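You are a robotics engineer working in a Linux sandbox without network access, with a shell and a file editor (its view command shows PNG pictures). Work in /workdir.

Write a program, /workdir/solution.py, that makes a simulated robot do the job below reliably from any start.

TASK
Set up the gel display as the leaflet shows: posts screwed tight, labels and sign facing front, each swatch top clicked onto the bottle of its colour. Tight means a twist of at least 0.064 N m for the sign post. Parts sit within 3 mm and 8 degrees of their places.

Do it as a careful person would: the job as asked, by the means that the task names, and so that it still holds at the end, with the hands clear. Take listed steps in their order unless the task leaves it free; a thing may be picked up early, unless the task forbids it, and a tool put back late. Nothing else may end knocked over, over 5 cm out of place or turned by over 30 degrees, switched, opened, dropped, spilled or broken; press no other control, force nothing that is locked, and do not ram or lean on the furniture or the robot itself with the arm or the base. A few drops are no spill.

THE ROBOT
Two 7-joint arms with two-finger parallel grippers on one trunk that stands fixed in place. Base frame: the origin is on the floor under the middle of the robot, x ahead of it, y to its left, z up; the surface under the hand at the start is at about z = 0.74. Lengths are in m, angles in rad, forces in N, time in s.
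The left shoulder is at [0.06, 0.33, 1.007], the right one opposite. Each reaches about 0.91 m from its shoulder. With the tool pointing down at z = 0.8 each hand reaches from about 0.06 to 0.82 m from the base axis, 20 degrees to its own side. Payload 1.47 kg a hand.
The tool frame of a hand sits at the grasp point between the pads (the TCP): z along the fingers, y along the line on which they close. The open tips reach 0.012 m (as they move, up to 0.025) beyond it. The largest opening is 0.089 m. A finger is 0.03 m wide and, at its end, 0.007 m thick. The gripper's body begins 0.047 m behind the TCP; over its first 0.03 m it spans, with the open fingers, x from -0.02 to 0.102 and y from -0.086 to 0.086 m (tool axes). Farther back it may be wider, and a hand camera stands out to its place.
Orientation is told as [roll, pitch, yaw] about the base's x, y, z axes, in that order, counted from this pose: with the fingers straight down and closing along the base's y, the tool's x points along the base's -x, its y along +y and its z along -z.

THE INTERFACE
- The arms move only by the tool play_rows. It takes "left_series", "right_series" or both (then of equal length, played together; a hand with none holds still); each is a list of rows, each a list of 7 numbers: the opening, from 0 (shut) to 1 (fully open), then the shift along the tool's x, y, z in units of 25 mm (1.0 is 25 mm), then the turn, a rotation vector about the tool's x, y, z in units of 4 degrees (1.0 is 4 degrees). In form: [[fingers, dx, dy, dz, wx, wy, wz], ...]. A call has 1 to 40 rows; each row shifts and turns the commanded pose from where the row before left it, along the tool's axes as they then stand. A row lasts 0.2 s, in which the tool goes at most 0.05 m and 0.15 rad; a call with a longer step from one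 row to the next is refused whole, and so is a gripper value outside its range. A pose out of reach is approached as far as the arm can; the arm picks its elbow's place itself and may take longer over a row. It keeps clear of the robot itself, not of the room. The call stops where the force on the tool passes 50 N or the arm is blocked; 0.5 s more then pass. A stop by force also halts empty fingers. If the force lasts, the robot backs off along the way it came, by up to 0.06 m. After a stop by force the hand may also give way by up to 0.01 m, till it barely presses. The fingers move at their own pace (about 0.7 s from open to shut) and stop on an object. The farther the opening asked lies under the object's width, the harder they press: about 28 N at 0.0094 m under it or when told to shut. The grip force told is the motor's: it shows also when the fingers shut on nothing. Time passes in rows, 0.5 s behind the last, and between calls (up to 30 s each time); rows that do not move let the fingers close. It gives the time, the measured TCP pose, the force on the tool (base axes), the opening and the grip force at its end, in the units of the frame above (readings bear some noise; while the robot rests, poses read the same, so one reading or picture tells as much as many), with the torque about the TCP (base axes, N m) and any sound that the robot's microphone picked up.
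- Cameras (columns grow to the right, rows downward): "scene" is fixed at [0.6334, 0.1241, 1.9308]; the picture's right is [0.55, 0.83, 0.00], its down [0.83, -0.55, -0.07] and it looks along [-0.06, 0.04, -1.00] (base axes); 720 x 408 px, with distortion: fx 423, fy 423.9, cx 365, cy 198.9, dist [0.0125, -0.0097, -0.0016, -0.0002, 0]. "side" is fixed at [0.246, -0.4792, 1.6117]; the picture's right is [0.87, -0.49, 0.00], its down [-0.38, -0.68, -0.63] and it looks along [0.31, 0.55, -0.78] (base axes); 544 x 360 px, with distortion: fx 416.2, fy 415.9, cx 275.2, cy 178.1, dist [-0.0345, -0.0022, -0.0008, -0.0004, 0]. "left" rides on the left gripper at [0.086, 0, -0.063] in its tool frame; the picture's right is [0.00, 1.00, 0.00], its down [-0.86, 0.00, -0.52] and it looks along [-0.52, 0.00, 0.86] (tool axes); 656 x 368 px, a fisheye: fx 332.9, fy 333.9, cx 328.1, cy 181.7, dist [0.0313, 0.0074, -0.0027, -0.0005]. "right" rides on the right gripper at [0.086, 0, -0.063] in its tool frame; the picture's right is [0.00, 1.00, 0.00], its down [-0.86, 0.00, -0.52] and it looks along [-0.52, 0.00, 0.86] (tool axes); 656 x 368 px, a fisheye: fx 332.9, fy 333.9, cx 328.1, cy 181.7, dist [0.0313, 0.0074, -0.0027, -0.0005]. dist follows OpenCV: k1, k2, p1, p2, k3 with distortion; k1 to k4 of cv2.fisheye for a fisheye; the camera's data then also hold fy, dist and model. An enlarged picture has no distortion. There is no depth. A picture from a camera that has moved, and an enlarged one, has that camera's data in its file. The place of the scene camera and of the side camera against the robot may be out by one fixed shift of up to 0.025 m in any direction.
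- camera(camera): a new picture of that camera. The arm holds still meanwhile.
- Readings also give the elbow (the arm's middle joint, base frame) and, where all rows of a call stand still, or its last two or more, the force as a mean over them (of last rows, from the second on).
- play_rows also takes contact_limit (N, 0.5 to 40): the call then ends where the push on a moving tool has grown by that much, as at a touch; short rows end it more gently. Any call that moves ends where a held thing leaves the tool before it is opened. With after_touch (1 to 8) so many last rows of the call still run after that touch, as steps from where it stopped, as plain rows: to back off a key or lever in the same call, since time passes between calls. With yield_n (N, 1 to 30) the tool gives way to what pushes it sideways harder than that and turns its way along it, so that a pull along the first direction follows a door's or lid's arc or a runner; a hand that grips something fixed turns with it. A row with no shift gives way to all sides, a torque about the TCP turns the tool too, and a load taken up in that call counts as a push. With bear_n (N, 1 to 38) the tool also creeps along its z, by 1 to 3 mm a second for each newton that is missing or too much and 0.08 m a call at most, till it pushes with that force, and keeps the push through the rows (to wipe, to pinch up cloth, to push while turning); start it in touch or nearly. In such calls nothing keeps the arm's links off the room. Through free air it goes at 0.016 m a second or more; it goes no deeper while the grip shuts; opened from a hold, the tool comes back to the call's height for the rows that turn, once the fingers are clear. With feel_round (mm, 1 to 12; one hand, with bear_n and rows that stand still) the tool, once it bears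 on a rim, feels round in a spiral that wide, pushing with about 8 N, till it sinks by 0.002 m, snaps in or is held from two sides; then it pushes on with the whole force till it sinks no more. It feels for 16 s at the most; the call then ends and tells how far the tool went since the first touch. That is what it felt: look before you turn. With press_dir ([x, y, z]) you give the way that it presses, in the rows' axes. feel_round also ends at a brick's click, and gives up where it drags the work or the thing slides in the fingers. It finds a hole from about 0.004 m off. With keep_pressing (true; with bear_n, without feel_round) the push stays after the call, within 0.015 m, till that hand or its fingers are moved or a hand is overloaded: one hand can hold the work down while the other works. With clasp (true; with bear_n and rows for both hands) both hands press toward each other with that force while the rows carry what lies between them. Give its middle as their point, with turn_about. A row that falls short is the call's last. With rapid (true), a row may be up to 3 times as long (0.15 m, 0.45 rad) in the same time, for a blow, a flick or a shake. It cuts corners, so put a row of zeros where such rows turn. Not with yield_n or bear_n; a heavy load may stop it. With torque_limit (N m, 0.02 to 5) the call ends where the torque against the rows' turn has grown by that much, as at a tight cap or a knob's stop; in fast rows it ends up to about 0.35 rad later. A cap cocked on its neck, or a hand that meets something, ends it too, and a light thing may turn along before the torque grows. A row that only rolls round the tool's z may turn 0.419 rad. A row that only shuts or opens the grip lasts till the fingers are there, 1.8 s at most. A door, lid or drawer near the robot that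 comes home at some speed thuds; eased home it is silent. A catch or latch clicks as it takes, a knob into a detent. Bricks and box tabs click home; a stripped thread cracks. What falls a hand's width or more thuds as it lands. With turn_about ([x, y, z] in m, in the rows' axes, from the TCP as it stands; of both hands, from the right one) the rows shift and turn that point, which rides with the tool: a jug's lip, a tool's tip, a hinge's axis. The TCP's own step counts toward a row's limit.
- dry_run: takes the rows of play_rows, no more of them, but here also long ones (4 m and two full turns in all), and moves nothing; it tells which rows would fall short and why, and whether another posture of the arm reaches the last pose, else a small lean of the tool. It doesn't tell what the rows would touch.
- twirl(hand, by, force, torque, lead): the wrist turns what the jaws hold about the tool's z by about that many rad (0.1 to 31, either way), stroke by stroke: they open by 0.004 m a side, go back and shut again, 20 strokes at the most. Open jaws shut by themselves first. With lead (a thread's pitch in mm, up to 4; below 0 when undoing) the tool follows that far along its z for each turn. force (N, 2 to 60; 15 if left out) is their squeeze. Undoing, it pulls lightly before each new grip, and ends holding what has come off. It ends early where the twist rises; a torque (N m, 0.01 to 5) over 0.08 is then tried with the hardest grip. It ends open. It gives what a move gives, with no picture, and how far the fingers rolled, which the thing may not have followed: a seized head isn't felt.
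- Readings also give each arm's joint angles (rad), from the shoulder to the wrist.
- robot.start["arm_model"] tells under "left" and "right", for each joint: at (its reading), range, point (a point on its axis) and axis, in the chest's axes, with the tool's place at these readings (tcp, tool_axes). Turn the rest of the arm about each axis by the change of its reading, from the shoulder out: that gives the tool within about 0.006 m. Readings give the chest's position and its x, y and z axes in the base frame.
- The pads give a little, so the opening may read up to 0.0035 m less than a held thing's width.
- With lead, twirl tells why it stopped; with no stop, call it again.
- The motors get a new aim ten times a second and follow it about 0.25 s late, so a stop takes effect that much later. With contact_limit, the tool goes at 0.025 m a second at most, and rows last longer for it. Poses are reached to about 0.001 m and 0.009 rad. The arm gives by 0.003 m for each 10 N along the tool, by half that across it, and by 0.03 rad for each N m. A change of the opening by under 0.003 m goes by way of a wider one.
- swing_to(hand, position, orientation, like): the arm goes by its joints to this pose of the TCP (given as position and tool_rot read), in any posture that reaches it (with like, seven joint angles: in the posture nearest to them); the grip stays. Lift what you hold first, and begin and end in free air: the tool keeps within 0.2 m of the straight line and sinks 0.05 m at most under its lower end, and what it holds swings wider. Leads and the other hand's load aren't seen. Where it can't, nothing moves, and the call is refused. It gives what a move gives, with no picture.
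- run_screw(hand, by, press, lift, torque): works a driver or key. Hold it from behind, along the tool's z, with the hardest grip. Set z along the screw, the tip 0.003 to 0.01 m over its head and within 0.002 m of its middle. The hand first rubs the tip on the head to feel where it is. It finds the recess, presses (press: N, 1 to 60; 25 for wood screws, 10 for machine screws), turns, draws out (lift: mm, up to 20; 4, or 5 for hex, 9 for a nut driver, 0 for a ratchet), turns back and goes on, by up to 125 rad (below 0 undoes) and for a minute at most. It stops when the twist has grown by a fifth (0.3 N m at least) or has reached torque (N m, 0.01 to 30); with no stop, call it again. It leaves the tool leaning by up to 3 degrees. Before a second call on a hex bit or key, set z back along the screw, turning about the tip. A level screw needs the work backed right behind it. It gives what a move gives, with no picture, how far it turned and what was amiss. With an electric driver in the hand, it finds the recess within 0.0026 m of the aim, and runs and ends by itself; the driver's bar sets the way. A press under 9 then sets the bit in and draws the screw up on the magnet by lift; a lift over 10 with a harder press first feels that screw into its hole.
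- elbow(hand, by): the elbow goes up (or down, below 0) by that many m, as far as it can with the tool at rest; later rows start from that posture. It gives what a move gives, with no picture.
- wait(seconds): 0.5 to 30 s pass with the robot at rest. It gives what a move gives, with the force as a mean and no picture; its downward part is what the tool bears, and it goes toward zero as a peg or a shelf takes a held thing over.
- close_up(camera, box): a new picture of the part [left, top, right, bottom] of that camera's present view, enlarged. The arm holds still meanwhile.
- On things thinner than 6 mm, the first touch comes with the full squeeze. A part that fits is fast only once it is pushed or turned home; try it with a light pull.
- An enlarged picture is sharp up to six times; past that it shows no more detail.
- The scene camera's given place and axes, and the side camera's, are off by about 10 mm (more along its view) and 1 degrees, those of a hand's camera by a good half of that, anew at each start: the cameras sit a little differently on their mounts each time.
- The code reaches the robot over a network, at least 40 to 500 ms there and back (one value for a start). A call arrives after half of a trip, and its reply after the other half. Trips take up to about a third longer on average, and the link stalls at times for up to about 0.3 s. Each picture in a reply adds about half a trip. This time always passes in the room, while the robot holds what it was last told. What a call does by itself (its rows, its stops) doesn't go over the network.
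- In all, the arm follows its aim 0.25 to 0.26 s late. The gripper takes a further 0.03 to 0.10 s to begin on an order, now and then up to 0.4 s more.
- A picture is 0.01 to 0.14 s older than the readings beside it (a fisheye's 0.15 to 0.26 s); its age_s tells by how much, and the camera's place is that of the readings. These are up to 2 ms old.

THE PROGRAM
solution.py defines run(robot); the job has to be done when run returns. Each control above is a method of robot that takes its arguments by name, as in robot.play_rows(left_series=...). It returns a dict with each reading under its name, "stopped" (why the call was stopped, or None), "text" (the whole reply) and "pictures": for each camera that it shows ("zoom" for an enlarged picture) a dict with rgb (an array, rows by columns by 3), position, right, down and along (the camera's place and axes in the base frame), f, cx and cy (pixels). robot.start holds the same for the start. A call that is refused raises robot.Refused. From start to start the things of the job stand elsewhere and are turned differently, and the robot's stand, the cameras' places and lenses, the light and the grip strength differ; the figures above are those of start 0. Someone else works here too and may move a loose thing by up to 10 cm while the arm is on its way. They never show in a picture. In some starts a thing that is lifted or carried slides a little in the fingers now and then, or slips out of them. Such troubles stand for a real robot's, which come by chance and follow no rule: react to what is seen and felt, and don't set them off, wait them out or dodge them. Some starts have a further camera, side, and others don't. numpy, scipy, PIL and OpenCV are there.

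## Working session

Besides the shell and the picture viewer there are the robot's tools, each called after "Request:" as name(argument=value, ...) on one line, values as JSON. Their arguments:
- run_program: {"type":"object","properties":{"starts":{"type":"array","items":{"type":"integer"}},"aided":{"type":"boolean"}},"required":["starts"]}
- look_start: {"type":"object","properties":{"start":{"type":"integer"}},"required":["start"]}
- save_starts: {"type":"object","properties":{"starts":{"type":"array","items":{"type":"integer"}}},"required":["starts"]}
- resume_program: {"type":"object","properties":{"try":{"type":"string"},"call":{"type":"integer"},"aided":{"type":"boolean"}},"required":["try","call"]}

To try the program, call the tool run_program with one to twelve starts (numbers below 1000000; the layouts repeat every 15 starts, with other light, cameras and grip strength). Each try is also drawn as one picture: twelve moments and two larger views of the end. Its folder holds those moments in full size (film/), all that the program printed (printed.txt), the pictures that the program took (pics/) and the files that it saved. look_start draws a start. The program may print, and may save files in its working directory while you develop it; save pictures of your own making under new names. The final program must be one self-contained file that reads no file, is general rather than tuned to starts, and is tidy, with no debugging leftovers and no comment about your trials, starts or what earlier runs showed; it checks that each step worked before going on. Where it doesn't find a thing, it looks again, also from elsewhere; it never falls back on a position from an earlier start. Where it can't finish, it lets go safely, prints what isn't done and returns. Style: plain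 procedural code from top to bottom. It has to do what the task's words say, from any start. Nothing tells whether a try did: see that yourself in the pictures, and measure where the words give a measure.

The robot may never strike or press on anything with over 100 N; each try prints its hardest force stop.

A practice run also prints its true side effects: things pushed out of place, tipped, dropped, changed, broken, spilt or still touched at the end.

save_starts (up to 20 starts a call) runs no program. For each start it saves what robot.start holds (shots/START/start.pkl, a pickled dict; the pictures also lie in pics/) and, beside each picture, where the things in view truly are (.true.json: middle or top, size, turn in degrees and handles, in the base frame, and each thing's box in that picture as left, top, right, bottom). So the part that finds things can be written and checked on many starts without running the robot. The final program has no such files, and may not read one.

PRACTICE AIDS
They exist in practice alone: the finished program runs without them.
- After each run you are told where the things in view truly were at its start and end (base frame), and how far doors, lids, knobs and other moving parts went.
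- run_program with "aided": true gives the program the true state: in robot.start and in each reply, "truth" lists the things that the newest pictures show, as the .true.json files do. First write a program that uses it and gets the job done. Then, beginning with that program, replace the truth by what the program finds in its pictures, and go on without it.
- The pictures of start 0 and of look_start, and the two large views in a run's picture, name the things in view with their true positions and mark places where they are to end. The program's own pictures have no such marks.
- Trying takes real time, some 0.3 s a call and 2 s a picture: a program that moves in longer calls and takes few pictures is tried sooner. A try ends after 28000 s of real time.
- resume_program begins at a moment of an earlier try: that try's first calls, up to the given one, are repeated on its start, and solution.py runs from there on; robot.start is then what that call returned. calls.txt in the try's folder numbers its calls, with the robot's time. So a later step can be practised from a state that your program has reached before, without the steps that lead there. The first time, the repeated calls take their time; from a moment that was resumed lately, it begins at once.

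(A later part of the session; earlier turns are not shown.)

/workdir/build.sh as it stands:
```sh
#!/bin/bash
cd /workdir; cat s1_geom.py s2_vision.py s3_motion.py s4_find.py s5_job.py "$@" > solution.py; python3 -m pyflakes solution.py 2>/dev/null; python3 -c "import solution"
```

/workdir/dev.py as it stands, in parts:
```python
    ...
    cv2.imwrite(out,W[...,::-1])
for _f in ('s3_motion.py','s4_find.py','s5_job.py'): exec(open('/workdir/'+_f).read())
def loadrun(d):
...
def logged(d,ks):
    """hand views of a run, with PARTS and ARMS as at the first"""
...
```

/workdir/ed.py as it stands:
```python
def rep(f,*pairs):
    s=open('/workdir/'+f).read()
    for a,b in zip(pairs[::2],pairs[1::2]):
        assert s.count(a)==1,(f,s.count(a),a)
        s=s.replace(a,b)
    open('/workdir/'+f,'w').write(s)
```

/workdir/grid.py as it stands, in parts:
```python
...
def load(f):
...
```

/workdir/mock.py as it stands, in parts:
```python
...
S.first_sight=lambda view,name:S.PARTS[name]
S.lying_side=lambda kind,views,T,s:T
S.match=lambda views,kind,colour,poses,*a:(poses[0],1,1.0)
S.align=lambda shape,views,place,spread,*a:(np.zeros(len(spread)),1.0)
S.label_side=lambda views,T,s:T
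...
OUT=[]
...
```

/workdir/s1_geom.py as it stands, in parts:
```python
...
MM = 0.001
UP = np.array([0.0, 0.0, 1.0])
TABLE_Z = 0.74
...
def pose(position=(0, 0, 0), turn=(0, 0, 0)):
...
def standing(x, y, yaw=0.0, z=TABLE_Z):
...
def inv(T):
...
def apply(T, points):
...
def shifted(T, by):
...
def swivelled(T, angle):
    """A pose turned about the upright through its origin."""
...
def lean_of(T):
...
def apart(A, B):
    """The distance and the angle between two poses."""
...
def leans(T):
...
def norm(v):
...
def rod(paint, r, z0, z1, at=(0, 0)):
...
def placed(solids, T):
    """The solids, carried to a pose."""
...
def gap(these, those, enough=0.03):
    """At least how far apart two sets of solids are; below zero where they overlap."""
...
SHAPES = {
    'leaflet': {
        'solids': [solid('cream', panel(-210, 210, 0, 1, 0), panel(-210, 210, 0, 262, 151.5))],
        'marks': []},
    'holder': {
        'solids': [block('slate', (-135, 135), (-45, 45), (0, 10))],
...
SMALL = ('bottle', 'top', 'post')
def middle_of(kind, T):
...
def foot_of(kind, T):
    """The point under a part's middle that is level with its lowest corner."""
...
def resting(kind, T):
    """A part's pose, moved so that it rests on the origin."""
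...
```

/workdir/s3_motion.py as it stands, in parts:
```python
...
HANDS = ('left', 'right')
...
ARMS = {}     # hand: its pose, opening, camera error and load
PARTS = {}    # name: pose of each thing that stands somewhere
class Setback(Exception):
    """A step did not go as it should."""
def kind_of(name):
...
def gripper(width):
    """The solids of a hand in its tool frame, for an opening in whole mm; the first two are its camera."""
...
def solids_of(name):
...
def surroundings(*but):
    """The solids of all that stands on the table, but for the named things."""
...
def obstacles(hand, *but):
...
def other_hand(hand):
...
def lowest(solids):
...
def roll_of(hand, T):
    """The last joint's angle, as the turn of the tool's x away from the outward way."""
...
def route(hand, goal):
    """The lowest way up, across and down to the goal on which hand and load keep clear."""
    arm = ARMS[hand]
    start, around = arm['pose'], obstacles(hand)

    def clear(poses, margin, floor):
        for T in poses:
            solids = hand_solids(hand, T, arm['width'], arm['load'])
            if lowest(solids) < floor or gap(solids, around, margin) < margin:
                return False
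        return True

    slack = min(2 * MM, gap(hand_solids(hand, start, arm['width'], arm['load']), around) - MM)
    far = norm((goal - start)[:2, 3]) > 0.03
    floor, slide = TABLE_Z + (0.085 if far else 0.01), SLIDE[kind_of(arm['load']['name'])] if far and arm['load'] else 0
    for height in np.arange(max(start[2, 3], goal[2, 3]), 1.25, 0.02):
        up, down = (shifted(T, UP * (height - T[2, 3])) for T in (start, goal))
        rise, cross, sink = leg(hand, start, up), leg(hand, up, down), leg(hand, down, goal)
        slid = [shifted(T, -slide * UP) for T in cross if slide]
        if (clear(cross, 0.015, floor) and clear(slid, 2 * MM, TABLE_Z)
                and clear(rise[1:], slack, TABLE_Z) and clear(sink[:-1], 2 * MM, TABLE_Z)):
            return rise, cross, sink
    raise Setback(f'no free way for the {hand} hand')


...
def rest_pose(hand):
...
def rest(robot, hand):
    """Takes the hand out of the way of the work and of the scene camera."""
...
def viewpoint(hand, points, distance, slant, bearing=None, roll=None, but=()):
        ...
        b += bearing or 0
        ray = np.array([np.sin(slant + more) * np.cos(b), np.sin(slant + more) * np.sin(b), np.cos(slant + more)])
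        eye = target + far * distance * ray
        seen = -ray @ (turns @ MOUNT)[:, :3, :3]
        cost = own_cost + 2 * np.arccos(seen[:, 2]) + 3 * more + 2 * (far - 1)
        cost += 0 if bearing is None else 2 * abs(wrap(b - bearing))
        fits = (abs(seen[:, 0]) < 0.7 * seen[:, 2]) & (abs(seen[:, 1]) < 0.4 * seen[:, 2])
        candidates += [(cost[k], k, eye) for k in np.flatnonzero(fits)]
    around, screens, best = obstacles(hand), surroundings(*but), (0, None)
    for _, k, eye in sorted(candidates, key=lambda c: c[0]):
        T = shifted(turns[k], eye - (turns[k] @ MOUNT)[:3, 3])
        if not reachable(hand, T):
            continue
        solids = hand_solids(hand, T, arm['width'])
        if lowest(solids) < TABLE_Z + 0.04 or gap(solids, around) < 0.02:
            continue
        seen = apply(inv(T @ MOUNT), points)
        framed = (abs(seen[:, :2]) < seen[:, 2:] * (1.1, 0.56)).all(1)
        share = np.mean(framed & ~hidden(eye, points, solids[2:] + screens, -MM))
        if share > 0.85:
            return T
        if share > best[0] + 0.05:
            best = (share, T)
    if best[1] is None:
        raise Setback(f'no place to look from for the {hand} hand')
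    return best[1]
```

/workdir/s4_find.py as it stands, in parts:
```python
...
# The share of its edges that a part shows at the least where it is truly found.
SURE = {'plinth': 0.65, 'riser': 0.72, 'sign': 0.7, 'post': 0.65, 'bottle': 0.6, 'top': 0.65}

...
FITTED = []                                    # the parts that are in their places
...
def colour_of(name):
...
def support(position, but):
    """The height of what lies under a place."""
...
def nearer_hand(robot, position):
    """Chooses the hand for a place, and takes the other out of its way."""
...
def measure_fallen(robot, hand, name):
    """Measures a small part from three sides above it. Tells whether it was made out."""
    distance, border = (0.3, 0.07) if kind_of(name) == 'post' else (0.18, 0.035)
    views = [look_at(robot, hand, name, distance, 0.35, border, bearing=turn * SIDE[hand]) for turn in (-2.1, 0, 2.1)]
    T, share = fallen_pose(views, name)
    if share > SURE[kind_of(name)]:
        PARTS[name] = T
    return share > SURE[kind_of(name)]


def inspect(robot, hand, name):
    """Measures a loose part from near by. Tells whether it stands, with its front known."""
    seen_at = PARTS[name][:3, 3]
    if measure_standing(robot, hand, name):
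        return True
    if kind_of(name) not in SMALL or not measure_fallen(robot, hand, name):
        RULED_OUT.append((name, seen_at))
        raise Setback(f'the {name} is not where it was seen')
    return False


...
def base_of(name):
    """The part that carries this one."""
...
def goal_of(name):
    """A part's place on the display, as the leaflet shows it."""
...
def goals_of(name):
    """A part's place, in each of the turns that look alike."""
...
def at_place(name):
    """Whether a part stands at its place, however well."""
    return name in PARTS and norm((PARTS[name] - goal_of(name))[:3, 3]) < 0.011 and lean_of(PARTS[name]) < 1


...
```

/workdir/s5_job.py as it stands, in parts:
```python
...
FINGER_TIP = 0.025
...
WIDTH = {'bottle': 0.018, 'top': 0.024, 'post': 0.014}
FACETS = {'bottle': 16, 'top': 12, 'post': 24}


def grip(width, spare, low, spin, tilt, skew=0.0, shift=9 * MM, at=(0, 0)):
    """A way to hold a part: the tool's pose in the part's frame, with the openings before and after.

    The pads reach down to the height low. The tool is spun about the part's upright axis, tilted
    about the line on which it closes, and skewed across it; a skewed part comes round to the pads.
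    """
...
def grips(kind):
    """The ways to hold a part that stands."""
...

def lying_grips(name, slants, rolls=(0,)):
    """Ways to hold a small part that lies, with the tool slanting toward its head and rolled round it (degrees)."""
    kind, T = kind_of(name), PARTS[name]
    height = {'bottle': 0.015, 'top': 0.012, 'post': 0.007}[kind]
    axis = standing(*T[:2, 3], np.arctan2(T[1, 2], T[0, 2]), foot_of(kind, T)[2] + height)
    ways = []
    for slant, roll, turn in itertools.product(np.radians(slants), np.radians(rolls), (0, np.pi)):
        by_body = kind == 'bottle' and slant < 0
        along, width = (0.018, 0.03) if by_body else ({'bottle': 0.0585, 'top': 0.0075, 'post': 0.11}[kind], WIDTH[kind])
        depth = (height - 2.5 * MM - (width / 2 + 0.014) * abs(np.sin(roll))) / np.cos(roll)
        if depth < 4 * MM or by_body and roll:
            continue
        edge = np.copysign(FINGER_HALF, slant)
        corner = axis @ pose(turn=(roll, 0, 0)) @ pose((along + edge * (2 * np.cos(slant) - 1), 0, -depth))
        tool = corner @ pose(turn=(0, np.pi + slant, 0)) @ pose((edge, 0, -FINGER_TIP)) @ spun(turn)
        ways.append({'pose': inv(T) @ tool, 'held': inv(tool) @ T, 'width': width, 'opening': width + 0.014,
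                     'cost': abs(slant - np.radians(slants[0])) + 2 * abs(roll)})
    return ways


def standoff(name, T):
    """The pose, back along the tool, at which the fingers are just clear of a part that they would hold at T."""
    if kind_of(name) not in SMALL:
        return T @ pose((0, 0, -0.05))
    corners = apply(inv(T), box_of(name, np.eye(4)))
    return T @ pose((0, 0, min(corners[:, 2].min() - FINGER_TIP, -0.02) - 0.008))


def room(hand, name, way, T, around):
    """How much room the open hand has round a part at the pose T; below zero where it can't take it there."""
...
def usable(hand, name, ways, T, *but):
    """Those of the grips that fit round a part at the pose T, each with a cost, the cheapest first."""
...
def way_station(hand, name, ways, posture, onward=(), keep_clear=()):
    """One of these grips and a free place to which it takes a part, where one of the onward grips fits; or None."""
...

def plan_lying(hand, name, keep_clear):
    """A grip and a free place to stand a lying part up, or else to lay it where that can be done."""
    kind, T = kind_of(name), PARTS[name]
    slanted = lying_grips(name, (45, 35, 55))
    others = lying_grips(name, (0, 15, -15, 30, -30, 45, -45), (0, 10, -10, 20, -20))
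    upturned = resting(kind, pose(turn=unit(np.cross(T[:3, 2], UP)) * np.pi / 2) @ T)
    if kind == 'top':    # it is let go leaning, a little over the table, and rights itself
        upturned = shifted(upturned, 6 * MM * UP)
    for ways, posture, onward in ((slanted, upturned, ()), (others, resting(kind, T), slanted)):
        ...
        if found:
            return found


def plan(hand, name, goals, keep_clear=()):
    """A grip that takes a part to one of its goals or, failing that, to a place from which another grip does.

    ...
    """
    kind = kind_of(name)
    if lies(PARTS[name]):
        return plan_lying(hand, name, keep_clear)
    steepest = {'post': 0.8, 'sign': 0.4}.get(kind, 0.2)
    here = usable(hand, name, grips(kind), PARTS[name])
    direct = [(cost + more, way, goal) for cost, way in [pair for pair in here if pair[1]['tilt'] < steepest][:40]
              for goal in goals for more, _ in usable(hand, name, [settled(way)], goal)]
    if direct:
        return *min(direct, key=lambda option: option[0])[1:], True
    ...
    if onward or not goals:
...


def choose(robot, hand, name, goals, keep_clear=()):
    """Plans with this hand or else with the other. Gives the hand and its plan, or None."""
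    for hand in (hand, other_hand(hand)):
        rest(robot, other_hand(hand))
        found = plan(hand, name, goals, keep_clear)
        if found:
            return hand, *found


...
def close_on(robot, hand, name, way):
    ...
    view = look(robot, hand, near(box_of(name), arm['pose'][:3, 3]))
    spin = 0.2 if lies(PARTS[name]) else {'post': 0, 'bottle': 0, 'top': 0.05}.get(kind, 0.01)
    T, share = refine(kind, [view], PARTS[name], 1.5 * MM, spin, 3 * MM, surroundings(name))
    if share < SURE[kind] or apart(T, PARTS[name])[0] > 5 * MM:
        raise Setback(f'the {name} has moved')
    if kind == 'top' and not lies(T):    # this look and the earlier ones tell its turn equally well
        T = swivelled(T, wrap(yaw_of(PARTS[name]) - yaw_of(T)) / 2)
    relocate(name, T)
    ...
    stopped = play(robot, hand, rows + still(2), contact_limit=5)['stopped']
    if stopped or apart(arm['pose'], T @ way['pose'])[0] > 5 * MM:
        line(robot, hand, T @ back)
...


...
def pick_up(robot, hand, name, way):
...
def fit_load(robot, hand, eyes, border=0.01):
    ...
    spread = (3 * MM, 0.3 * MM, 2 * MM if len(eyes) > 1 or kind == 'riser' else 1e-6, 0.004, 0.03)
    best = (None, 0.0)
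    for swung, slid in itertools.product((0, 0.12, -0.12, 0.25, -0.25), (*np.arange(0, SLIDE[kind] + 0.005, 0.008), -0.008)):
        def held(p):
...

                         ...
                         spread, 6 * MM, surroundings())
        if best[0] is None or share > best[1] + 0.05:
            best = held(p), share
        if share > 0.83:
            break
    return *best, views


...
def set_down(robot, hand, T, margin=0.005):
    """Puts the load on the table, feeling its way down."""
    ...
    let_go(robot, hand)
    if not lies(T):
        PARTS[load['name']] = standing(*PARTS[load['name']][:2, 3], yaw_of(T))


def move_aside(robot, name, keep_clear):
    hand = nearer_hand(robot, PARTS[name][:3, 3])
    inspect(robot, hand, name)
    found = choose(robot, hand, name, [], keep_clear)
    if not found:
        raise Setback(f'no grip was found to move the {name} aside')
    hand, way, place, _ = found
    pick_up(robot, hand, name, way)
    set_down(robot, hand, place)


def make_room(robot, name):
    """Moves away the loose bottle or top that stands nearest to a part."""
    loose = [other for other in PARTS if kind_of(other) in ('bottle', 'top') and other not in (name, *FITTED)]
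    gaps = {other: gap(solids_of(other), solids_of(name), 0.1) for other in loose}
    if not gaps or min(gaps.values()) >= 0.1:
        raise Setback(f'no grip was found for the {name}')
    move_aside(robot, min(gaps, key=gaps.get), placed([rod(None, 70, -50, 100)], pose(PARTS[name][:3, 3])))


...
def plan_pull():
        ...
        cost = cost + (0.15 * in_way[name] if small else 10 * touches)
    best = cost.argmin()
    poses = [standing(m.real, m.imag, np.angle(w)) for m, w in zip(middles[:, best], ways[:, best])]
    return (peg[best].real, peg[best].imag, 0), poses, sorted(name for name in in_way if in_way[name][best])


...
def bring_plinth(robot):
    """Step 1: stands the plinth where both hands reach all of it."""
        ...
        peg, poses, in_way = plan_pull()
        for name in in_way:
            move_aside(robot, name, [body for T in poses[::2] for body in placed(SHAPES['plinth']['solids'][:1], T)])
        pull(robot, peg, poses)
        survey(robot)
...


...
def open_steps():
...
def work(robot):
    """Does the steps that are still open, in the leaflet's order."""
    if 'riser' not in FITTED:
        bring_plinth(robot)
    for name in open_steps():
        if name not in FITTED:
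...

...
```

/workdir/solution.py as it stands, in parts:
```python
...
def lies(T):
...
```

View /workdir/pics/m.png

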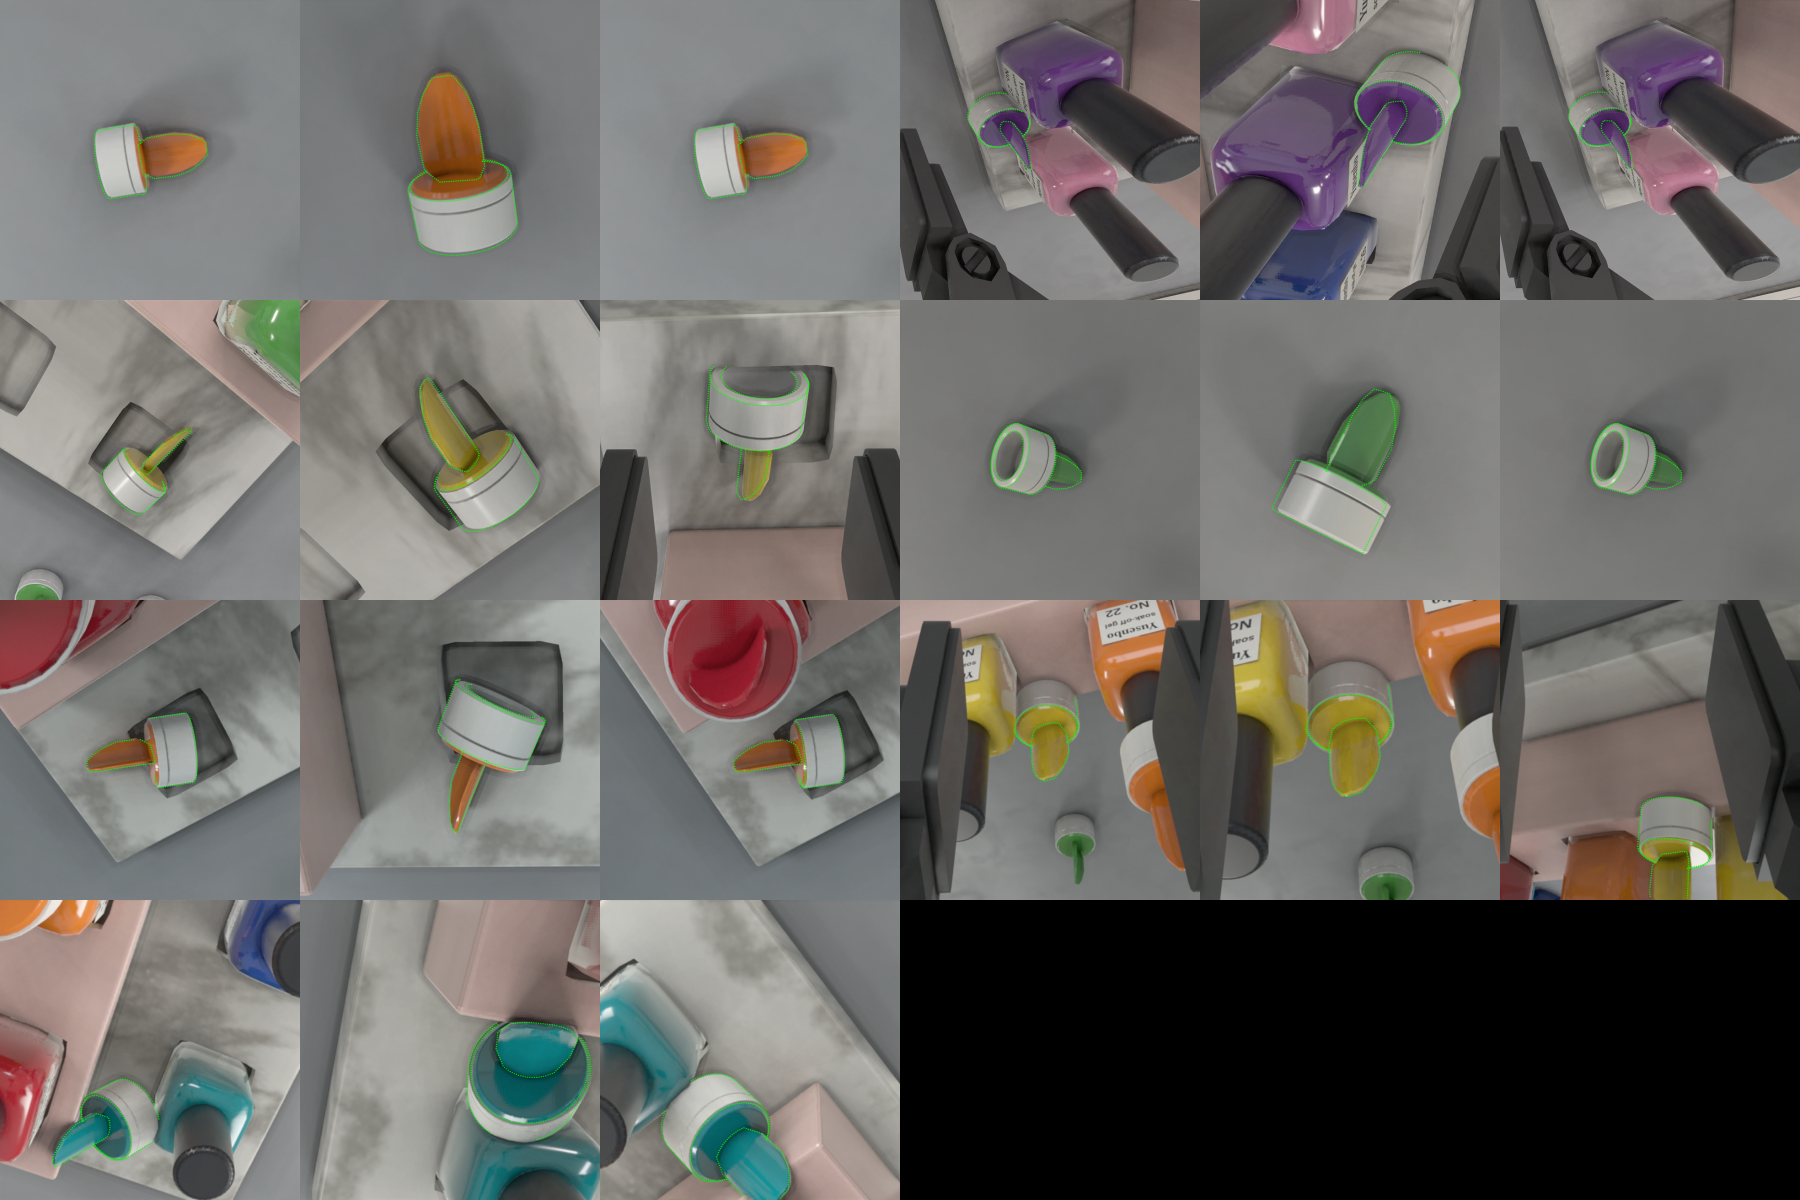

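```bash
cd /workdir && export OMP_NUM_THREADS=1 && cat > p2.py <<'EOF'
from ed import rep
s=open('s5_job.py').read()
a=s.index('def lying_grips(');b=s.index('def standoff(')
s=s[:a]+'''def side_grip(hold, spin, tilt, aside, depth):
    """A way to hold a small part across its axis, with the tool tilted any amount from its head.

    The place held lies this far aside from the middle of the pads and this deep behind their ends.
    """
    height, width, _ = hold
    tool = standing(0, 0, spin, height) @ pose(turn=(0, np.pi + tilt, 0)) @ pose((aside, 0, depth - FINGER_TIP))
    return {'pose': tool, 'held': inv(tool), 'width': width, 'opening': width + 0.012, 'tilt': abs(tilt),
            'cost': 0.3 * abs(tilt) + 30 * (0.009 - depth) + 15 * abs(aside)}


def side_grips(name):
    """The ways to hold a small part where it is, from all sides but from below."""
    T, step, ways = PARTS[name], np.pi / 12, []
    level = np.arctan2(T[2, 1], T[2, 0])
    for hold, spin, tilt in itertools.product(HOLDS[kind_of(name)], np.arange(24) * step, np.arange(-11, 12) * step):
        spin = np.round((level + spin) / hold[2]) * hold[2]
        if (T @ side_grip(hold, spin, tilt, 0, 0)['pose'])[2, 2] < -0.55:
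            ways += [side_grip(hold, spin, tilt, aside * MM, depth * MM)
                     for aside, depth in itertools.product((0, 7, -7, 12, -12), (9, 5, 1.5))]
    return list({way['pose'].round(5).tobytes(): way for way in ways}.values())


'''+s[b:]
a=s.index('def plan_lying(');b=s.index('def plan(')
s=s[:a]+'''def release(kind, way):
    """The posture in which a grip lets a small part go on the table: standing if it can, else lying; or None."""
    back, across = -way['pose'][:3, 2], way['pose'][:3, 1]
    over = across * (1 if np.cross(back, UP) @ across > 0 else -1)
    fingers = placed(gripper(int(way['opening'] / MM)), way['pose'])
    lean, fall = (0.55, 0.012) if kind == 'top' else (0, 2 * MM)    # a top rights itself
    for angle in (np.clip(way['tilt'] - SLANT, 0, lean), np.pi / 2):
        T = resting(kind, pose(turn=angle * over))
        hover = max(0, 3 * MM - lowest(placed(fingers, T)))
        if abs(way['tilt'] - angle) < SLANT + 0.1 and hover < fall:
            return shifted(T, hover * UP)


def plan_rescue(hand, name, keep_clear):
    """A grip and a free place to stand a small part up, or else to lay it where that can be done."""
    kind = kind_of(name)
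    options = [(cost, way, release(kind, way)) for cost, way in usable(hand, name, side_grips(name), PARTS[name])]
    options = [(cost + lean_of(posture), way, posture) for cost, way, posture in options if posture is not None]
    for _, way, posture in sorted(options, key=lambda option: option[0])[:10]:
        spin = np.arctan2(posture[2, 1], posture[2, 0])
        onward = [side_grip(HOLDS[kind][0], spin + turn, side * SLANT, side * 0.012, 0) for turn, side in ((0, 1), (np.pi, -1))]
        found = way_station(hand, name, [way], posture, onward if lean_of(posture) > 1 else (), keep_clear)
        if found:
            return found


'''+s[b:]
open('s5_job.py','w').write(s)
rep('s5_job.py','''FACETS = {'bottle': 16, 'top': 12, 'post': 24}
''','''FACETS = {'bottle': 16, 'top': 12, 'post': 24}
SLANT = np.pi / 4

# Where a fallen part can be held: the height on its axis, the width there, and the step between the spins that suit.
HOLDS = {'bottle': ((0.057, 0.018, 0.01), (0.02, 0.03, np.pi / 2)),
         'top': ((0.0065, 0.024, 0.01),),
         'post': ((0.11, 0.014, 0.01), (0.075, 0.014, 0.01))}
''',
'''    if lies(PARTS[name]):
        return plan_lying(hand, name, keep_clear)
    steepest = {'post': 0.8, 'sign': 0.4}.get(kind, 0.2)
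    here = usable(hand, name, grips(kind), PARTS[name])
''','''    steepest = {'post': 0.8, 'sign': 0.4}.get(kind, 0.2)
    here = [] if leans(PARTS[name]) else usable(hand, name, grips(kind), PARTS[name])
    if not here and kind in SMALL and not goals:
        return plan_rescue(hand, name, keep_clear)
''',
'''    spin = 0.2 if lies(PARTS[name]) else {'post': 0, 'bottle': 0, 'top': 0.05}.get(kind, 0.01)
''','''    spin = 0 if leans(PARTS[name]) else {'post': 0, 'bottle': 0, 'top': 0.05}.get(kind, 0.01)
''',
'''    if kind == 'top' and not lies(T):    #''','''    if kind == 'top':    #''',
'''    if not lies(T):
        PARTS''','''    if lean_of(T) < 1:
        PARTS''')
EOF
python3 p2.py; cat > t43.py <<'EOF'
exec(open("dev.py").read())
from multiprocessing import Pool
def one(c):
    s,name,ks,T=c
    V=logged('028_start'+s,ks);PARTS[name]=T;out=[]
    for hand in HANDS:
        t0=time.process_time()
        for h in HANDS: ARMS[h].update(pose=rest_pose(h),load=None)
        ways=side_grips(name);u=usable(hand,name,ways,T)
        f=plan(hand,name,[])
        o=f'{s} {hand} n={len(ways)} usable={len(u)}'
        if f:
            w=f[0];tool=T@w['pose'];c=apply(w['held'],(0,0,.0065))*1000
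            o+=f" tilt {np.degrees(w['tilt']):.0f} tool-from-vertical {np.degrees(np.arccos(-tool[2,2])):.0f} ytilt {np.degrees(np.arcsin(tool[2,1])):.0f} aside {c[0]:.0f} depth {25-c[2]:.1f} station lean {np.degrees(lean_of(f[1])):.0f} hover {(foot_of('top',f[1])[2]-TABLE_Z)*1000:.0f}"
        out.append(o+f' cpu {time.process_time()-t0:.0f}')
    return '\n'.join(out)
with Pool(2) as p:
    for o in p.imap(one,pickle.load(open('fallen.pkl','rb'))): print(o)
EOF
python3 t43.py
```

```text
112 left n=1350 usable=34 tilt 60 tool-from-vertical 28 ytilt -0 aside 0 depth 1.5 station lean 15 hover 5 cpu 3
112 right n=1350 usable=159 tilt 60 tool-from-vertical 28 ytilt -0 aside 0 depth 1.5 station lean 15 hover 5 cpu 5
113 left n=2520 usable=1 tilt 0 tool-from-vertical 1 ytilt 0 aside -12 depth 1.5 station lean 0 hover 0 cpu 13
113 right n=2520 usable=1 tilt 0 tool-from-vertical 1 ytilt 0 aside -12 depth 1.5 station lean 0 hover 0 cpu 16
114 left n=1350 usable=6 cpu 14
114 right n=1350 usable=6 cpu 14
115 left n=1665 usable=148 cpu 20
115 right n=1665 usable=141 tilt 75 tool-from-vertical 43 ytilt -0 aside 7 depth 1.5 station lean 30 hover 8 cpu 3
116 left n=1440 usable=2 cpu 8
116 right n=1440 usable=1 cpu 5
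118 left n=2520 usable=0 cpu 9
118 right n=2520 usable=0 cpu 10
119 left n=2460 usable=0 cpu 7
119 right n=2460 usable=0 cpu 11
```

```bash
cd /workdir && export OMP_NUM_THREADS=1 && cat > p3.py <<'EOF'
from ed import rep
rep('s5_job.py','side * SLANT, side * 0.012, 0)','side * SLANT, -side * 0.012, 0.009)',
'''# Where a fallen part can be held: the height on its axis, the width there, and the step between the spins that suit.
HOLDS = {'bottle': ((0.057, 0.018, 0.01), (0.02, 0.03, np.pi / 2)),
         'top': ((0.0065, 0.024, 0.01),),
         'post': ((0.11, 0.014, 0.01), (0.075, 0.014, 0.01))}
''','''# Where a fallen part can be held, the best place first: the height on its axis, the width there, and the spins
# that suit (degrees; none are given where it is round).
HOLDS = {'bottle': ((0.057, 0.018, ()), (0.02, 0.03, (0, 90, 180, 270))),
         'top': ((0.0065, 0.024, ()), (0.027, 0.013, (90, 270)), (0.028, 0.004, (0, 180))),
         'post': ((0.11, 0.014, ()), (0.075, 0.014, ()))}
''',
'''0.3 * abs(tilt) + 30 * (0.009 - depth) + 15 * abs(aside)}''','''0.3 * abs(tilt) + 0.003 / (depth + 0.003) + 12 * abs(aside)}''',
'''def side_grips(name):
    """The ways to hold a small part where it is, from all sides but from below."""
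    T, step, ways = PARTS[name], np.pi / 12, []
    level = np.arctan2(T[2, 1], T[2, 0])
    for hold, spin, tilt in itertools.product(HOLDS[kind_of(name)], np.arange(24) * step, np.arange(-11, 12) * step):
        spin = np.round((level + spin) / hold[2]) * hold[2]
        if (T @ side_grip(hold, spin, tilt, 0, 0)['pose'])[2, 2] < -0.55:
            ways += [side_grip(hold, spin, tilt, aside * MM, depth * MM)
                     for aside, depth in itertools.product((0, 7, -7, 12, -12), (9, 5, 1.5))]
    return list({way['pose'].round(5).tobytes(): way for way in ways}.values())
''','''def level_spin(T):
    """The spin of a grip whose pads close level on a part at this pose."""
    return np.arctan2(T[2, 1], T[2, 0])


def side_grips(hold, T):
    """The ways to hold a small part at the pose T, from all sides but from below."""
    spins = np.radians(hold[2]) if hold[2] else level_spin(T) + np.arange(24) * np.pi / 12
    return [side_grip(hold, spin, tilt, aside * MM, depth * MM)
            for spin, tilt in itertools.product(spins, np.arange(-11, 12) * np.pi / 12)
            if (T @ side_grip(hold, spin, tilt, 0, 0)['pose'])[2, 2] < -0.55
            for aside, depth in itertools.product((0, 7, -7, 12, -12), (9, 5, 1.5))]
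''',
'''    kind = kind_of(name)
    options = [(cost, way, release(kind, way)) for cost, way in usable(hand, name, side_grips(name), PARTS[name])]
    options = [(cost + lean_of(posture), way, posture) for cost, way, posture in options if posture is not None]
    for _, way, posture in sorted(options, key=lambda option: option[0])[:10]:
        spin = np.arctan2(posture[2, 1], posture[2, 0])
        onward = [side_grip(HOLDS[kind][0], spin + turn, side * SLANT, -side * 0.012, 0.009) for turn, side in ((0, 1), (np.pi, -1))]
        found = way_station(hand, name, [way], posture, onward if lean_of(posture) > 1 else (), keep_clear)
        if found:
            return found
''','''    kind, T = kind_of(name), PARTS[name]
    for hold in HOLDS[kind]:
        options = [(cost, way, release(kind, way)) for cost, way in usable(hand, name, side_grips(hold, T), T)]
        options = [(cost + lean_of(posture), way, posture) for cost, way, posture in options if posture is not None]
        for _, way, posture in sorted(options, key=lambda option: option[0])[:10]:
            onward = [side_grip(HOLDS[kind][0], level_spin(posture) + turn, side * SLANT, -side * 0.012, 0)
                      for turn, side in ((0, 1), (np.pi, -1)) if lean_of(posture) > 1]
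            found = way_station(hand, name, [way], posture, onward, keep_clear)
            if found:
                return found
''')
rep('t43.py',"ways=side_grips(name);u=usable(hand,name,ways,T)","u=[len(usable(hand,name,side_grips(h,T),T)) for h in HOLDS['top']]","n={len(ways)} usable={len(u)}","usable={u}","c=apply(w['held'],(0,0,.0065))*1000","c=apply(w['held'],(0,0,[h[0] for h in HOLDS['top'] if h[1]==w['width']][0]))*1000","o+=f\" tilt","o+=f\" w {w['width']} tilt")
EOF
python3 p3.py; python3 t43.py
```

```text
112 left usable=[34, 44, 0] w 0.024 tilt 60 tool-from-vertical 28 ytilt 0 aside 0 depth 1.5 station lean 15 hover 5 cpu 4
112 right usable=[158, 46, 0] w 0.024 tilt 60 tool-from-vertical 28 ytilt 0 aside 0 depth 1.5 station lean 15 hover 5 cpu 6
113 left usable=[1, 5, 0] w 0.024 tilt 0 tool-from-vertical 1 ytilt 0 aside -12 depth 1.5 station lean 0 hover 0 cpu 13
113 right usable=[1, 9, 0] w 0.024 tilt 0 tool-from-vertical 1 ytilt 0 aside -12 depth 1.5 station lean 0 hover 0 cpu 15
114 left usable=[6, 0, 0] w 0.024 tilt 90 tool-from-vertical 3 ytilt -0 aside 0 depth 1.5 station lean 90 hover 0 cpu 6
114 right usable=[6, 0, 0] w 0.024 tilt 90 tool-from-vertical 3 ytilt -0 aside 0 depth 1.5 station lean 90 hover 0 cpu 7
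115 left usable=[148, 0, 0] w 0.024 tilt 105 tool-from-vertical 19 ytilt 13 aside -0 depth 5.0 station lean 90 hover 0 cpu 5
115 right usable=[141, 0, 0] w 0.024 tilt 75 tool-from-vertical 43 ytilt -0 aside 7 depth 1.5 station lean 30 hover 8 cpu 3
116 left usable=[2, 0, 0] w 0.024 tilt 105 tool-from-vertical 21 ytilt -0 aside 12 depth 1.5 station lean 90 hover 0 cpu 7
116 right usable=[1, 0, 0] w 0.024 tilt 105 tool-from-vertical 21 ytilt -0 aside 12 depth 1.5 station lean 90 hover 0 cpu 5
118 left usable=[0, 12, 0] w 0.013 tilt 0 tool-from-vertical 2 ytilt 1 aside -12 depth 9.0 station lean 0 hover 0 cpu 15
118 right usable=[0, 24, 0] w 0.013 tilt 0 tool-from-vertical 2 ytilt 1 aside -12 depth 9.0 station lean 0 hover 0 cpu 19
119 left usable=[0, 0, 0] cpu 10
119 right usable=[0, 0, 0] cpu 13
```

```bash
cd /workdir && export OMP_NUM_THREADS=1 && cat > p4.py <<'EOF'
from ed import rep
rep('s5_job.py',''', (0.028, 0.004, (0, 180))),''','''),''',
'''    if not here and kind in SMALL and not goals:
        return plan_rescue(hand, name, keep_clear)
''','',
'''    for hand in (hand, other_hand(hand)):
        rest(robot, other_hand(hand))
        found = plan(hand, name, goals, keep_clear)
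''','''    for plainly, hand in itertools.product((True, False), (hand, other_hand(hand))):
        rest(robot, other_hand(hand))
        found = plan(hand, name, goals, keep_clear) if plainly else plan_rescue(hand, name, keep_clear)
''',
'''    for hold in HOLDS[kind]:''','''    for hold in HOLDS.get(kind, ()):''',
'''    if stopped or apart(arm['pose'], T @ way['pose'])[0] > 5 * MM:''','''    if apart(arm['pose'], T @ way['pose'])[0] > (3 if stopped else 5) * MM:''',
'''def move_aside(robot, name, keep_clear):
    hand = nearer_hand(robot, PARTS[name][:3, 3])
    inspect(robot, hand, name)
    found = choose(robot, hand, name, [], keep_clear)
    if not found:
        raise Setback(f'no grip was found to move the {name} aside')
    hand, way, place, _ = found
    pick_up(robot, hand, name, way)
    set_down(robot, hand, place)


def make_room(robot, name):
    """Moves away the loose bottle or top that stands nearest to a part."""
    loose = [other for other in PARTS if kind_of(other) in ('bottle', 'top') and other not in (name, *FITTED)]
    gaps = {other: gap(solids_of(other), solids_of(name), 0.1) for other in loose}
    if not gaps or min(gaps.values()) >= 0.1:
        raise Setback(f'no grip was found for the {name}')
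    move_aside(robot, min(gaps, key=gaps.get), placed([rod(None, 70, -50, 100)], pose(PARTS[name][:3, 3])))
''','''def move_aside(robot, name, keep_clear=()):
    """Stands a small part on a free place of the table. Tells whether a grip was found for that."""
    hand = nearer_hand(robot, PARTS[name][:3, 3])
    if name not in FITTED:
        inspect(robot, hand, name)
    found = choose(robot, hand, name, [], keep_clear)
    if found:
        hand, way, place, _ = found
        FITTED[:] = [other for other in FITTED if other != name]
        pick_up(robot, hand, name, way)
        set_down(robot, hand, place)
    return bool(found)


def make_room(robot, name):
    """Moves away the nearest to a part of the bottles and tops that are not yet clicked together."""
    movable = [other for other in PARTS if kind_of(other) in ('bottle', 'top') and other != name
               and f'{colour_of(other)} top' not in FITTED]
    gaps = {other: gap(solids_of(other), solids_of(name), 0.1) for other in movable}
    for other in sorted(gaps, key=gaps.get):
        if gaps[other] < (0.03 if other in FITTED else 0.1):
            if move_aside(robot, other, placed([rod(None, 70, -50, 100)], pose(PARTS[name][:3, 3]))):
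                return
    raise Setback(f'no grip was found for the {name}')


def on_display(name):
    """Whether a small part has fallen on the plinth or the riser."""
    return (name in PARTS and kind_of(name) in SMALL and not at_place(name)
            and support(middle_of(kind_of(name), PARTS[name]), 'holder') > TABLE_Z)


def clear_display(robot):
    for name in open_steps():
        while on_display(name):
            if not move_aside(robot, name):
                make_room(robot, name)
''',
'''        for name in in_way:
            move_aside(robot, name, [body for T in poses[::2] for body in placed(SHAPES['plinth']['solids'][:1], T)])
''','''        path = [body for T in poses[::2] for body in placed(SHAPES['plinth']['solids'][:1], T)]
        for name in in_way:
            if not move_aside(robot, name, path):
                raise Setback(f'no grip was found to move the {name} aside')
''',
'''        inspect(robot, hand, name)
        found = choose(robot, hand, name, goals_of(name))
''','''        stands = inspect(robot, hand, name)
        found = choose(robot, hand, name, goals_of(name) if stands else [])
''',
'''    if 'riser' not in FITTED:
        bring_plinth(robot)
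''','''    clear_display(robot)
    if 'riser' not in FITTED:
        bring_plinth(robot)
''',
'''    best = (None, 0.0)
    for swung''','''    found = (None, 0.0)
    for swung''','''        if best[0] is None or share > best[1] + 0.05:
            best = held(p), share''','''        if found[0] is None or share > found[1] + 0.05:
            found = held(p), share''','''    return *best, views''','''    return *found, views''',
'''    best = cost.argmin()
    poses = [standing(m.real, m.imag, np.angle(w)) for m, w in zip(middles[:, best], ways[:, best])]
    return (peg[best].real, peg[best].imag, 0), poses, sorted(name for name in in_way if in_way[name][best])''',
'''    pick = cost.argmin()
    poses = [standing(m.real, m.imag, np.angle(w)) for m, w in zip(middles[:, pick], ways[:, pick])]
    return (peg[pick].real, peg[pick].imag, 0), poses, sorted(name for name in in_way if in_way[name][pick])''')
rep('s3_motion.py','''    around, screens, best = obstacles(hand), surroundings(*but), (0, None)''','''    around, screens, most, found = obstacles(hand), surroundings(*but), 0, None''',
'''        if share > best[0] + 0.05:
            best = (share, T)
    if best[1] is None:
        raise Setback(f'no place to look from for the {hand} hand')
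    return best[1]''','''        if share > most + 0.05:
            most, found = share, T
    if found is None:
        raise Setback(f'no place to look from for the {hand} hand')
    return found''',
'''    for height in np.arange(max(start[2, 3], goal[2, 3]), 1.25, 0.02):''','''    for berth, height in itertools.product((0.015, 0.005), np.arange(max(start[2, 3], goal[2, 3]), 1.25, 0.02)):''',
'''clear(cross, 0.015, floor)''','''clear(cross, berth, floor)''')
rep('s4_find.py','''    return name in PARTS and norm((PARTS[name] - goal_of(name))[:3, 3]) < 0.011 and lean_of(PARTS[name]) < 1''',
'''    return (name in PARTS and base_of(name) in ('plinth', *FITTED)
            and norm((PARTS[name] - goal_of(name))[:3, 3]) < 0.011 and lean_of(PARTS[name]) < 0.4)''',
'''    if share > SURE[kind_of(name)]:
        PARTS[name] = T
    return share > SURE[kind_of(name)]''','''    if share > SURE['fallen']:
        PARTS[name] = T
    return share > SURE['fallen']''',"""'top': 0.65}""","""'top': 0.65, 'fallen': 0.58}""")
rep('s5_job.py','''    if share < SURE[kind] or apart(T, PARTS[name])[0] > 5 * MM:''','''    if share < SURE['fallen' if leans(T) else kind] or apart(T, PARTS[name])[0] > 5 * MM:''')
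rep('mock.py',"S.lying_side=lambda kind,views,T,s:T\n","S.fallen_pose=lambda views,name:(S.PARTS[name],1.0)\n","S.match=lambda views,kind,colour,poses,*a:(poses[0],1,1.0)\n","_mr=S.make_room\nS.make_room=lambda robot,name:(OUT.append('ROOM'),_mr(robot,name))\n_pr=S.plan_rescue\nS.plan_rescue=lambda *a:(OUT.append('resc'),_pr(*a))[1]\n")
EOF
python3 p4.py; grep -n "at_place(" s?_*.py | cut -c1-170; ./build.sh; python3 mock.py 0 1 2 3 4 5 6 7 8 9 10 11 12 13 14 | sed -E 's/ [a-z]{3}[BT] / /g' | cut -c1-250
```

```text
s4_find.py:405:def at_place(name):
s4_find.py:416:def see_at_place(robot, hand, name, views, least):
s4_find.py:451:        if base_of(name) in ('plinth', *there) and see_at_place(robot, hand, name, views, 0.75):
s5_job.py:378:    return (name in PARTS and kind_of(name) in SMALL and not at_place(name)
s5_job.py:557:    pair = [part for part in (f'{colour_of(name)} top', f'{colour_of(name)} bottle') if at_place(part)]
s5_job.py:575:    hand = adjust(robot, name) if at_place(name) else fetch(robot, name)
s5_job.py:578:        if not see_at_place(robot, hand, name, [view], SURE[kind]):
0 P(0.46,0.04,-160) greTl pliPl44 firP10 firP secP10 secP risR30 risR redB10 yelB redT yelT greTl bluB pinB bluT pinT sigS22 t=1184 calls=563 cpu=48 
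1 P(0.47,0.03,-157) pliPl44 firP30 firP secP20 secP risR74 risR oraB greB oraT yelT10 teaB purB teaT purT sigS52 t=1170 calls=558 cpu=42 
2 P(0.46,0.03,-18) pliPl44 firP10 firP secP secP risR40 risR oraB yelB10 redT yelT teaB purB teaT purT sigS15 t=1105 calls=532 cpu=45 
3 P(0.49,-0.01,-23) pliP44 firP firP secP secP risR30 risR oraB greB oraT greT bluB pinB bluTl pinT sigS7 t=1112 calls=530 cpu=46 
4 P(0.46,0.03,-165) pliPl44 firP20 firP secP10 secP risR55 risR oraB yelB20 greB oraT greT bluB pinB bluT pinT sigS30 t=1120 calls=542 cpu=48 
5 P(0.48,0.02,-178) pliPl44 firP10 firP secP10 secP risR73 risR oraB greB oraT greT bluB10 pinB10 bluT pinT sigS22 t=1142 calls=535 cpu=51 
6 P(0.48,-0.01,34) pliPl44 firP10 firP secP10 secP risR12 oraB greB oraT greT bluB pinB bluTl pinT sigS30 t=1070 calls=516 cpu=52 
7 P(0.50,0.02,105) pliPl44 firP10 firP secP10 secP risR73 risR oraB greB oraT greT bluB pinB bluT10 pinT sigS22 t=1069 calls=523 cpu=54 
8 P(0.48,-0.02,-12) pliP44 firP10 firP secP10 secP risR40 risR redB20 oraB yelB10 redT yelT teaB purB teaT purT sigS15 t=1172 calls=565 cpu=51 
9 P(0.46,0.01,-9) pliPl44 firP10 firP secP secP risR30 risR oraB yelB10 redT yelT teaB purB teaT purT sigS15 t=1114 calls=538 cpu=51 
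10 P(0.43,0.08,-61) pliPl44 firP20 firP secP10 secP risR40 risR redB10 yelB redT yelT teaB purB teaT purT sigS30 t=1171 calls=553 cpu=43 
11 P(0.49,0.01,68) redT pliPl44 firP10 firP secP10 secP risR32 risR oraB greB oraT yelTl20 yelTl teaB purB teaT purT sigS22 t=1231 calls=596 cpu=37 
12 P(0.46,0.00,-7) pliPl44 firP10 firP secP10 secP risR10 oraB yelB20 greB oraT greT bluB pinB bluT pinT sigS15 t=1068 calls=525 cpu=39 
13 P(0.49,0.02,-172) firP10 firP secP10 secP risR40 risR oraB greB oraT greT bluB pinB bluT pinT sigS15 t=1051 calls=516 cpu=33 
14 P(0.46,0.03,-169) pliPl44 firP10 firP secP secP risR30 risR redB10 yelB redT yelT teaB purB teaT purTl40 purTl sigS15 t=1165 calls=555 cpu=39 
```

```bash
cd /workdir && export OMP_NUM_THREADS=1 && timeout 560 python3 t30.py
```

```text
('green top', 0.76, -0.03, 0, 0) resc greT57 ->(0.43,-0.28,l90) resc greT56 ->(0.43,-0.29,l15) greT cpu 9
('green top', 0.76, -0.03, 45, 1) resc greT57 ->(0.43,-0.28,l90) resc greT39 ->(0.43,-0.29,l15) greT cpu 10
('green top', 0.76, -0.03, 90, 2) resc greT70 ->(0.43,-0.30,l90) resc greT56 ->(0.43,-0.29,l15) greT cpu 9
('green top', 0.76, -0.03, 135, 3) resc greT62 ->(0.43,-0.29,l90) resc greT32 ->(0.43,-0.29,l15) greT cpu 10
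('green top', 0.76, -0.03, 225, 0) resc greT58 ->(0.43,-0.28,l90) resc greT56 ->(0.43,-0.29,l15) greT cpu 9
('green top', 0.76, -0.03, 270, 1) resc greT53 ->(0.43,-0.28,l90) resc greT56 ->(0.43,-0.29,l15) greT cpu 9
('green top', 0.8, 0.47, 0, 0) resc greTl66 ->(0.43,0.28,l30) greTl cpu 4
('green top', 0.8, 0.47, 45, 1) resc greTl57 ->(0.43,0.28,l90) resc greTl39 ->(0.43,0.28,l15) greTl cpu 9
('green top', 0.8, 0.47, 90, 2) resc greTl60 ->(0.43,0.27,l90) resc greTl39 ->(0.43,0.28,l15) greTl cpu 9
('green top', 0.8, 0.47, 135, 3) resc greTl57 ->(0.43,0.28,l90) resc greTl39 ->(0.43,0.28,l15) greTl cpu 9
('green top', 0.8, 0.47, 225, 0) resc greTl49 ->(0.43,0.28,l30) greTl cpu 4
('green top', 0.8, 0.47, 270, 1) resc greTl66 ->(0.43,0.28,l30) greTl cpu 4
('purple bottle', 0.76, -0.03, 0, 0) resc purBr57 ->(0.42,-0.27,l90) resc purBr33 ->(0.43,-0.29,l0) purBr cpu 29
('purple bottle', 0.76, -0.03, 45, 1) resc resc purB57 ->(0.44,0.30,l90) resc purB33 ->(0.43,0.28,l0) purB cpu 10
('purple bottle', 0.76, -0.03, 90, 2) resc purBr46 ->(0.44,-0.27,l90) resc purBr33 ->(0.43,-0.29,l0) purBr cpu 10
('purple bottle', 0.76, -0.03, 135, 3) resc purBr55 ->(0.42,-0.31,l90) resc purBr43 ->(0.43,-0.29,l0) purBr cpu 10
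('purple bottle', 0.76, -0.03, 225, 0) resc purBr48 ->(0.44,-0.27,l90) resc purBr33 ->(0.43,-0.29,l0) purBr cpu 10
('purple bottle', 0.76, -0.03, 270, 1) resc purBr42 ->(0.44,-0.27,l90) resc purBr33 ->(0.43,-0.29,l0) purBr cpu 10
('purple bottle', 0.8, 0.47, 0, 0) resc purB43 ->(0.43,0.28,l0) purB cpu 3
('purple bottle', 0.8, 0.47, 45, 1) resc purB57 ->(0.44,0.30,l90) resc purB33 ->(0.43,0.28,l0) purB cpu 9
('purple bottle', 0.8, 0.47, 90, 2) resc purB55 ->(0.43,0.26,l90) resc purB33 ->(0.43,0.28,l0) purB cpu 6
('purple bottle', 0.8, 0.47, 135, 3) resc purB55 ->(0.41,0.28,l90) resc purB37 ->(0.41,0.28,l90) resc purB37 ->(0.41,0.28,l90) resc purB37 ->(0.41,0.28,l90) resc purB37 ->(0.41,0.28,l90) resc purB37 ->(0.41,0.28,l90) FAIL Setback('the purple bottle could not b
('purple bottle', 0.8, 0.47, 225, 0) resc purB33 ->(0.43,0.28,l0) purB cpu 4
('purple bottle', 0.8, 0.47, 270, 1) resc purB33 ->(0.43,0.28,l0) purB cpu 4
('second post', 0.76, -0.03, 0, 0) resc resc ROOM yelB ->(0.43,0.28,l0) resc resc ROOM bluT ->(0.43,-0.29,l0) resc resc ROOM FAIL Setback('no grip was found for the second post') @fetch><lambda>>make_room cpu 47
('second post', 0.76, -0.03, 45, 1) resc secPl82 ->(0.47,0.35,l90) resc secPl60 ->(0.43,0.28,l0) secPl cpu 12
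('second post', 0.76, -0.03, 90, 2) resc secP75 ->(0.43,-0.37,l90) resc secP60 ->(0.43,-0.29,l0) secP cpu 8
('second post', 0.76, -0.03, 135, 3) resc secP82 ->(0.43,-0.37,l90) resc secP60 ->(0.43,-0.29,l0) secP cpu 10
('second post', 0.76, -0.03, 225, 0) resc resc secPl64 ->(0.43,0.36,l90) resc secPl60 ->(0.43,0.28,l0) secPl cpu 13
('second post', 0.76, -0.03, 270, 1) resc secP66 ->(0.39,-0.22,l90) resc secP60 ->(0.43,-0.29,l0) secP cpu 7
('second post', 0.8, 0.47, 0, 0) resc resc ROOM redB ->(0.43,0.28,l0) resc resc ROOM FAIL Setback('no grip was found for the second post') @fetch><lambda>>make_room cpu 6
('second post', 0.8, 0.47, 45, 1) resc secPl82 ->(0.47,0.35,l90) resc secPl60 ->(0.43,0.28,l0) secPl cpu 6
('second post', 0.8, 0.47, 90, 2) resc secPl82 ->(0.43,0.20,l90) resc secPl60 ->(0.43,0.28,l0) secPl cpu 10
('second post', 0.8, 0.47, 135, 3) resc secPl82 ->(0.39,0.21,l90) resc secPl60 ->(0.43,0.28,l0) secPl cpu 8
('second post', 0.8, 0.47, 225, 0) resc secPl60 ->(0.43,0.28,l0) secPl cpu 8
('second post', 0.8, 0.47, 270, 1) resc secPl60 ->(0.43,0.28,l0) secPl cpu 6
```

```bash
cd /workdir && export OMP_NUM_THREADS=1 && cat > t44.py <<'EOF'
import mock,solution as S,numpy as np
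src=open('t30.py').read().split('jobs=')[0];exec(src)
pr=S.plan_rescue;n=[0]
def spy(hand,name,kc):
    n[0]+=1
    if n[0]==2:
        T=S.PARTS[name];print('axis',T[:3,2].round(2),'mid',S.middle_of('bottle',T).round(4),'foot',S.foot_of('bottle',T).round(4))
        u=S.usable(hand,name,S.side_grips(S.HOLDS['bottle'][0],T),T)
        import collections;print(collections.Counter((round(np.degrees(w['tilt'])),(lambda p:None if p is None else round(np.degrees(S.lean_of(p))))(S.release('bottle',w))) for c,w in u))
        for turn,side in((0,1),(np.pi,-1)):
          for d in (0,.0015,.009):
            w=S.side_grip(S.HOLDS['bottle'][0],S.level_spin(T)+turn,side*S.SLANT,-side*.012,d)
            print(d,[(round(S.room(hand,name,w,S.swivelled(T,a),S.obstacles(hand,name)),4),round(S.roll_of(hand,S.swivelled(T,a)@w['pose']),2)) for a in(-.2,0,.2)])
        raise SystemExit
    return pr(hand,name,kc)
S.plan_rescue=spy
print(one(('purple bottle',.8,.47,135,3)))
EOF
python3 t44.py
```

```text
axis [ 1. -0.  0.] mid [0.43  0.28  0.755] foot [0.43 0.28 0.74]
Counter({(90, 90): 45, (75, 90): 27, (105, 90): 27, (60, 90): 15, (120, 90): 15})
0 [(0.012, np.float64(0.05)), (0.012, np.float64(-0.11)), (0.012, np.float64(-0.26))]
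0.0015 [(-1.0, np.float64(0.05)), (-1.0, np.float64(-0.11)), (-1.0, np.float64(-0.26))]
0.009 [(-1.0, np.float64(0.05)), (-1.0, np.float64(-0.11)), (-1.0, np.float64(-0.26))]
0 [(-1.0, np.float64(-3.1)), (-1.0, np.float64(3.03)), (-1.0, np.float64(2.88))]
0.0015 [(-1.0, np.float64(-3.1)), (-1.0, np.float64(3.03)), (-1.0, np.float64(2.88))]
0.009 [(-1.0, np.float64(-3.1)), (-1.0, np.float64(3.03)), (-1.0, np.float64(2.88))]
```

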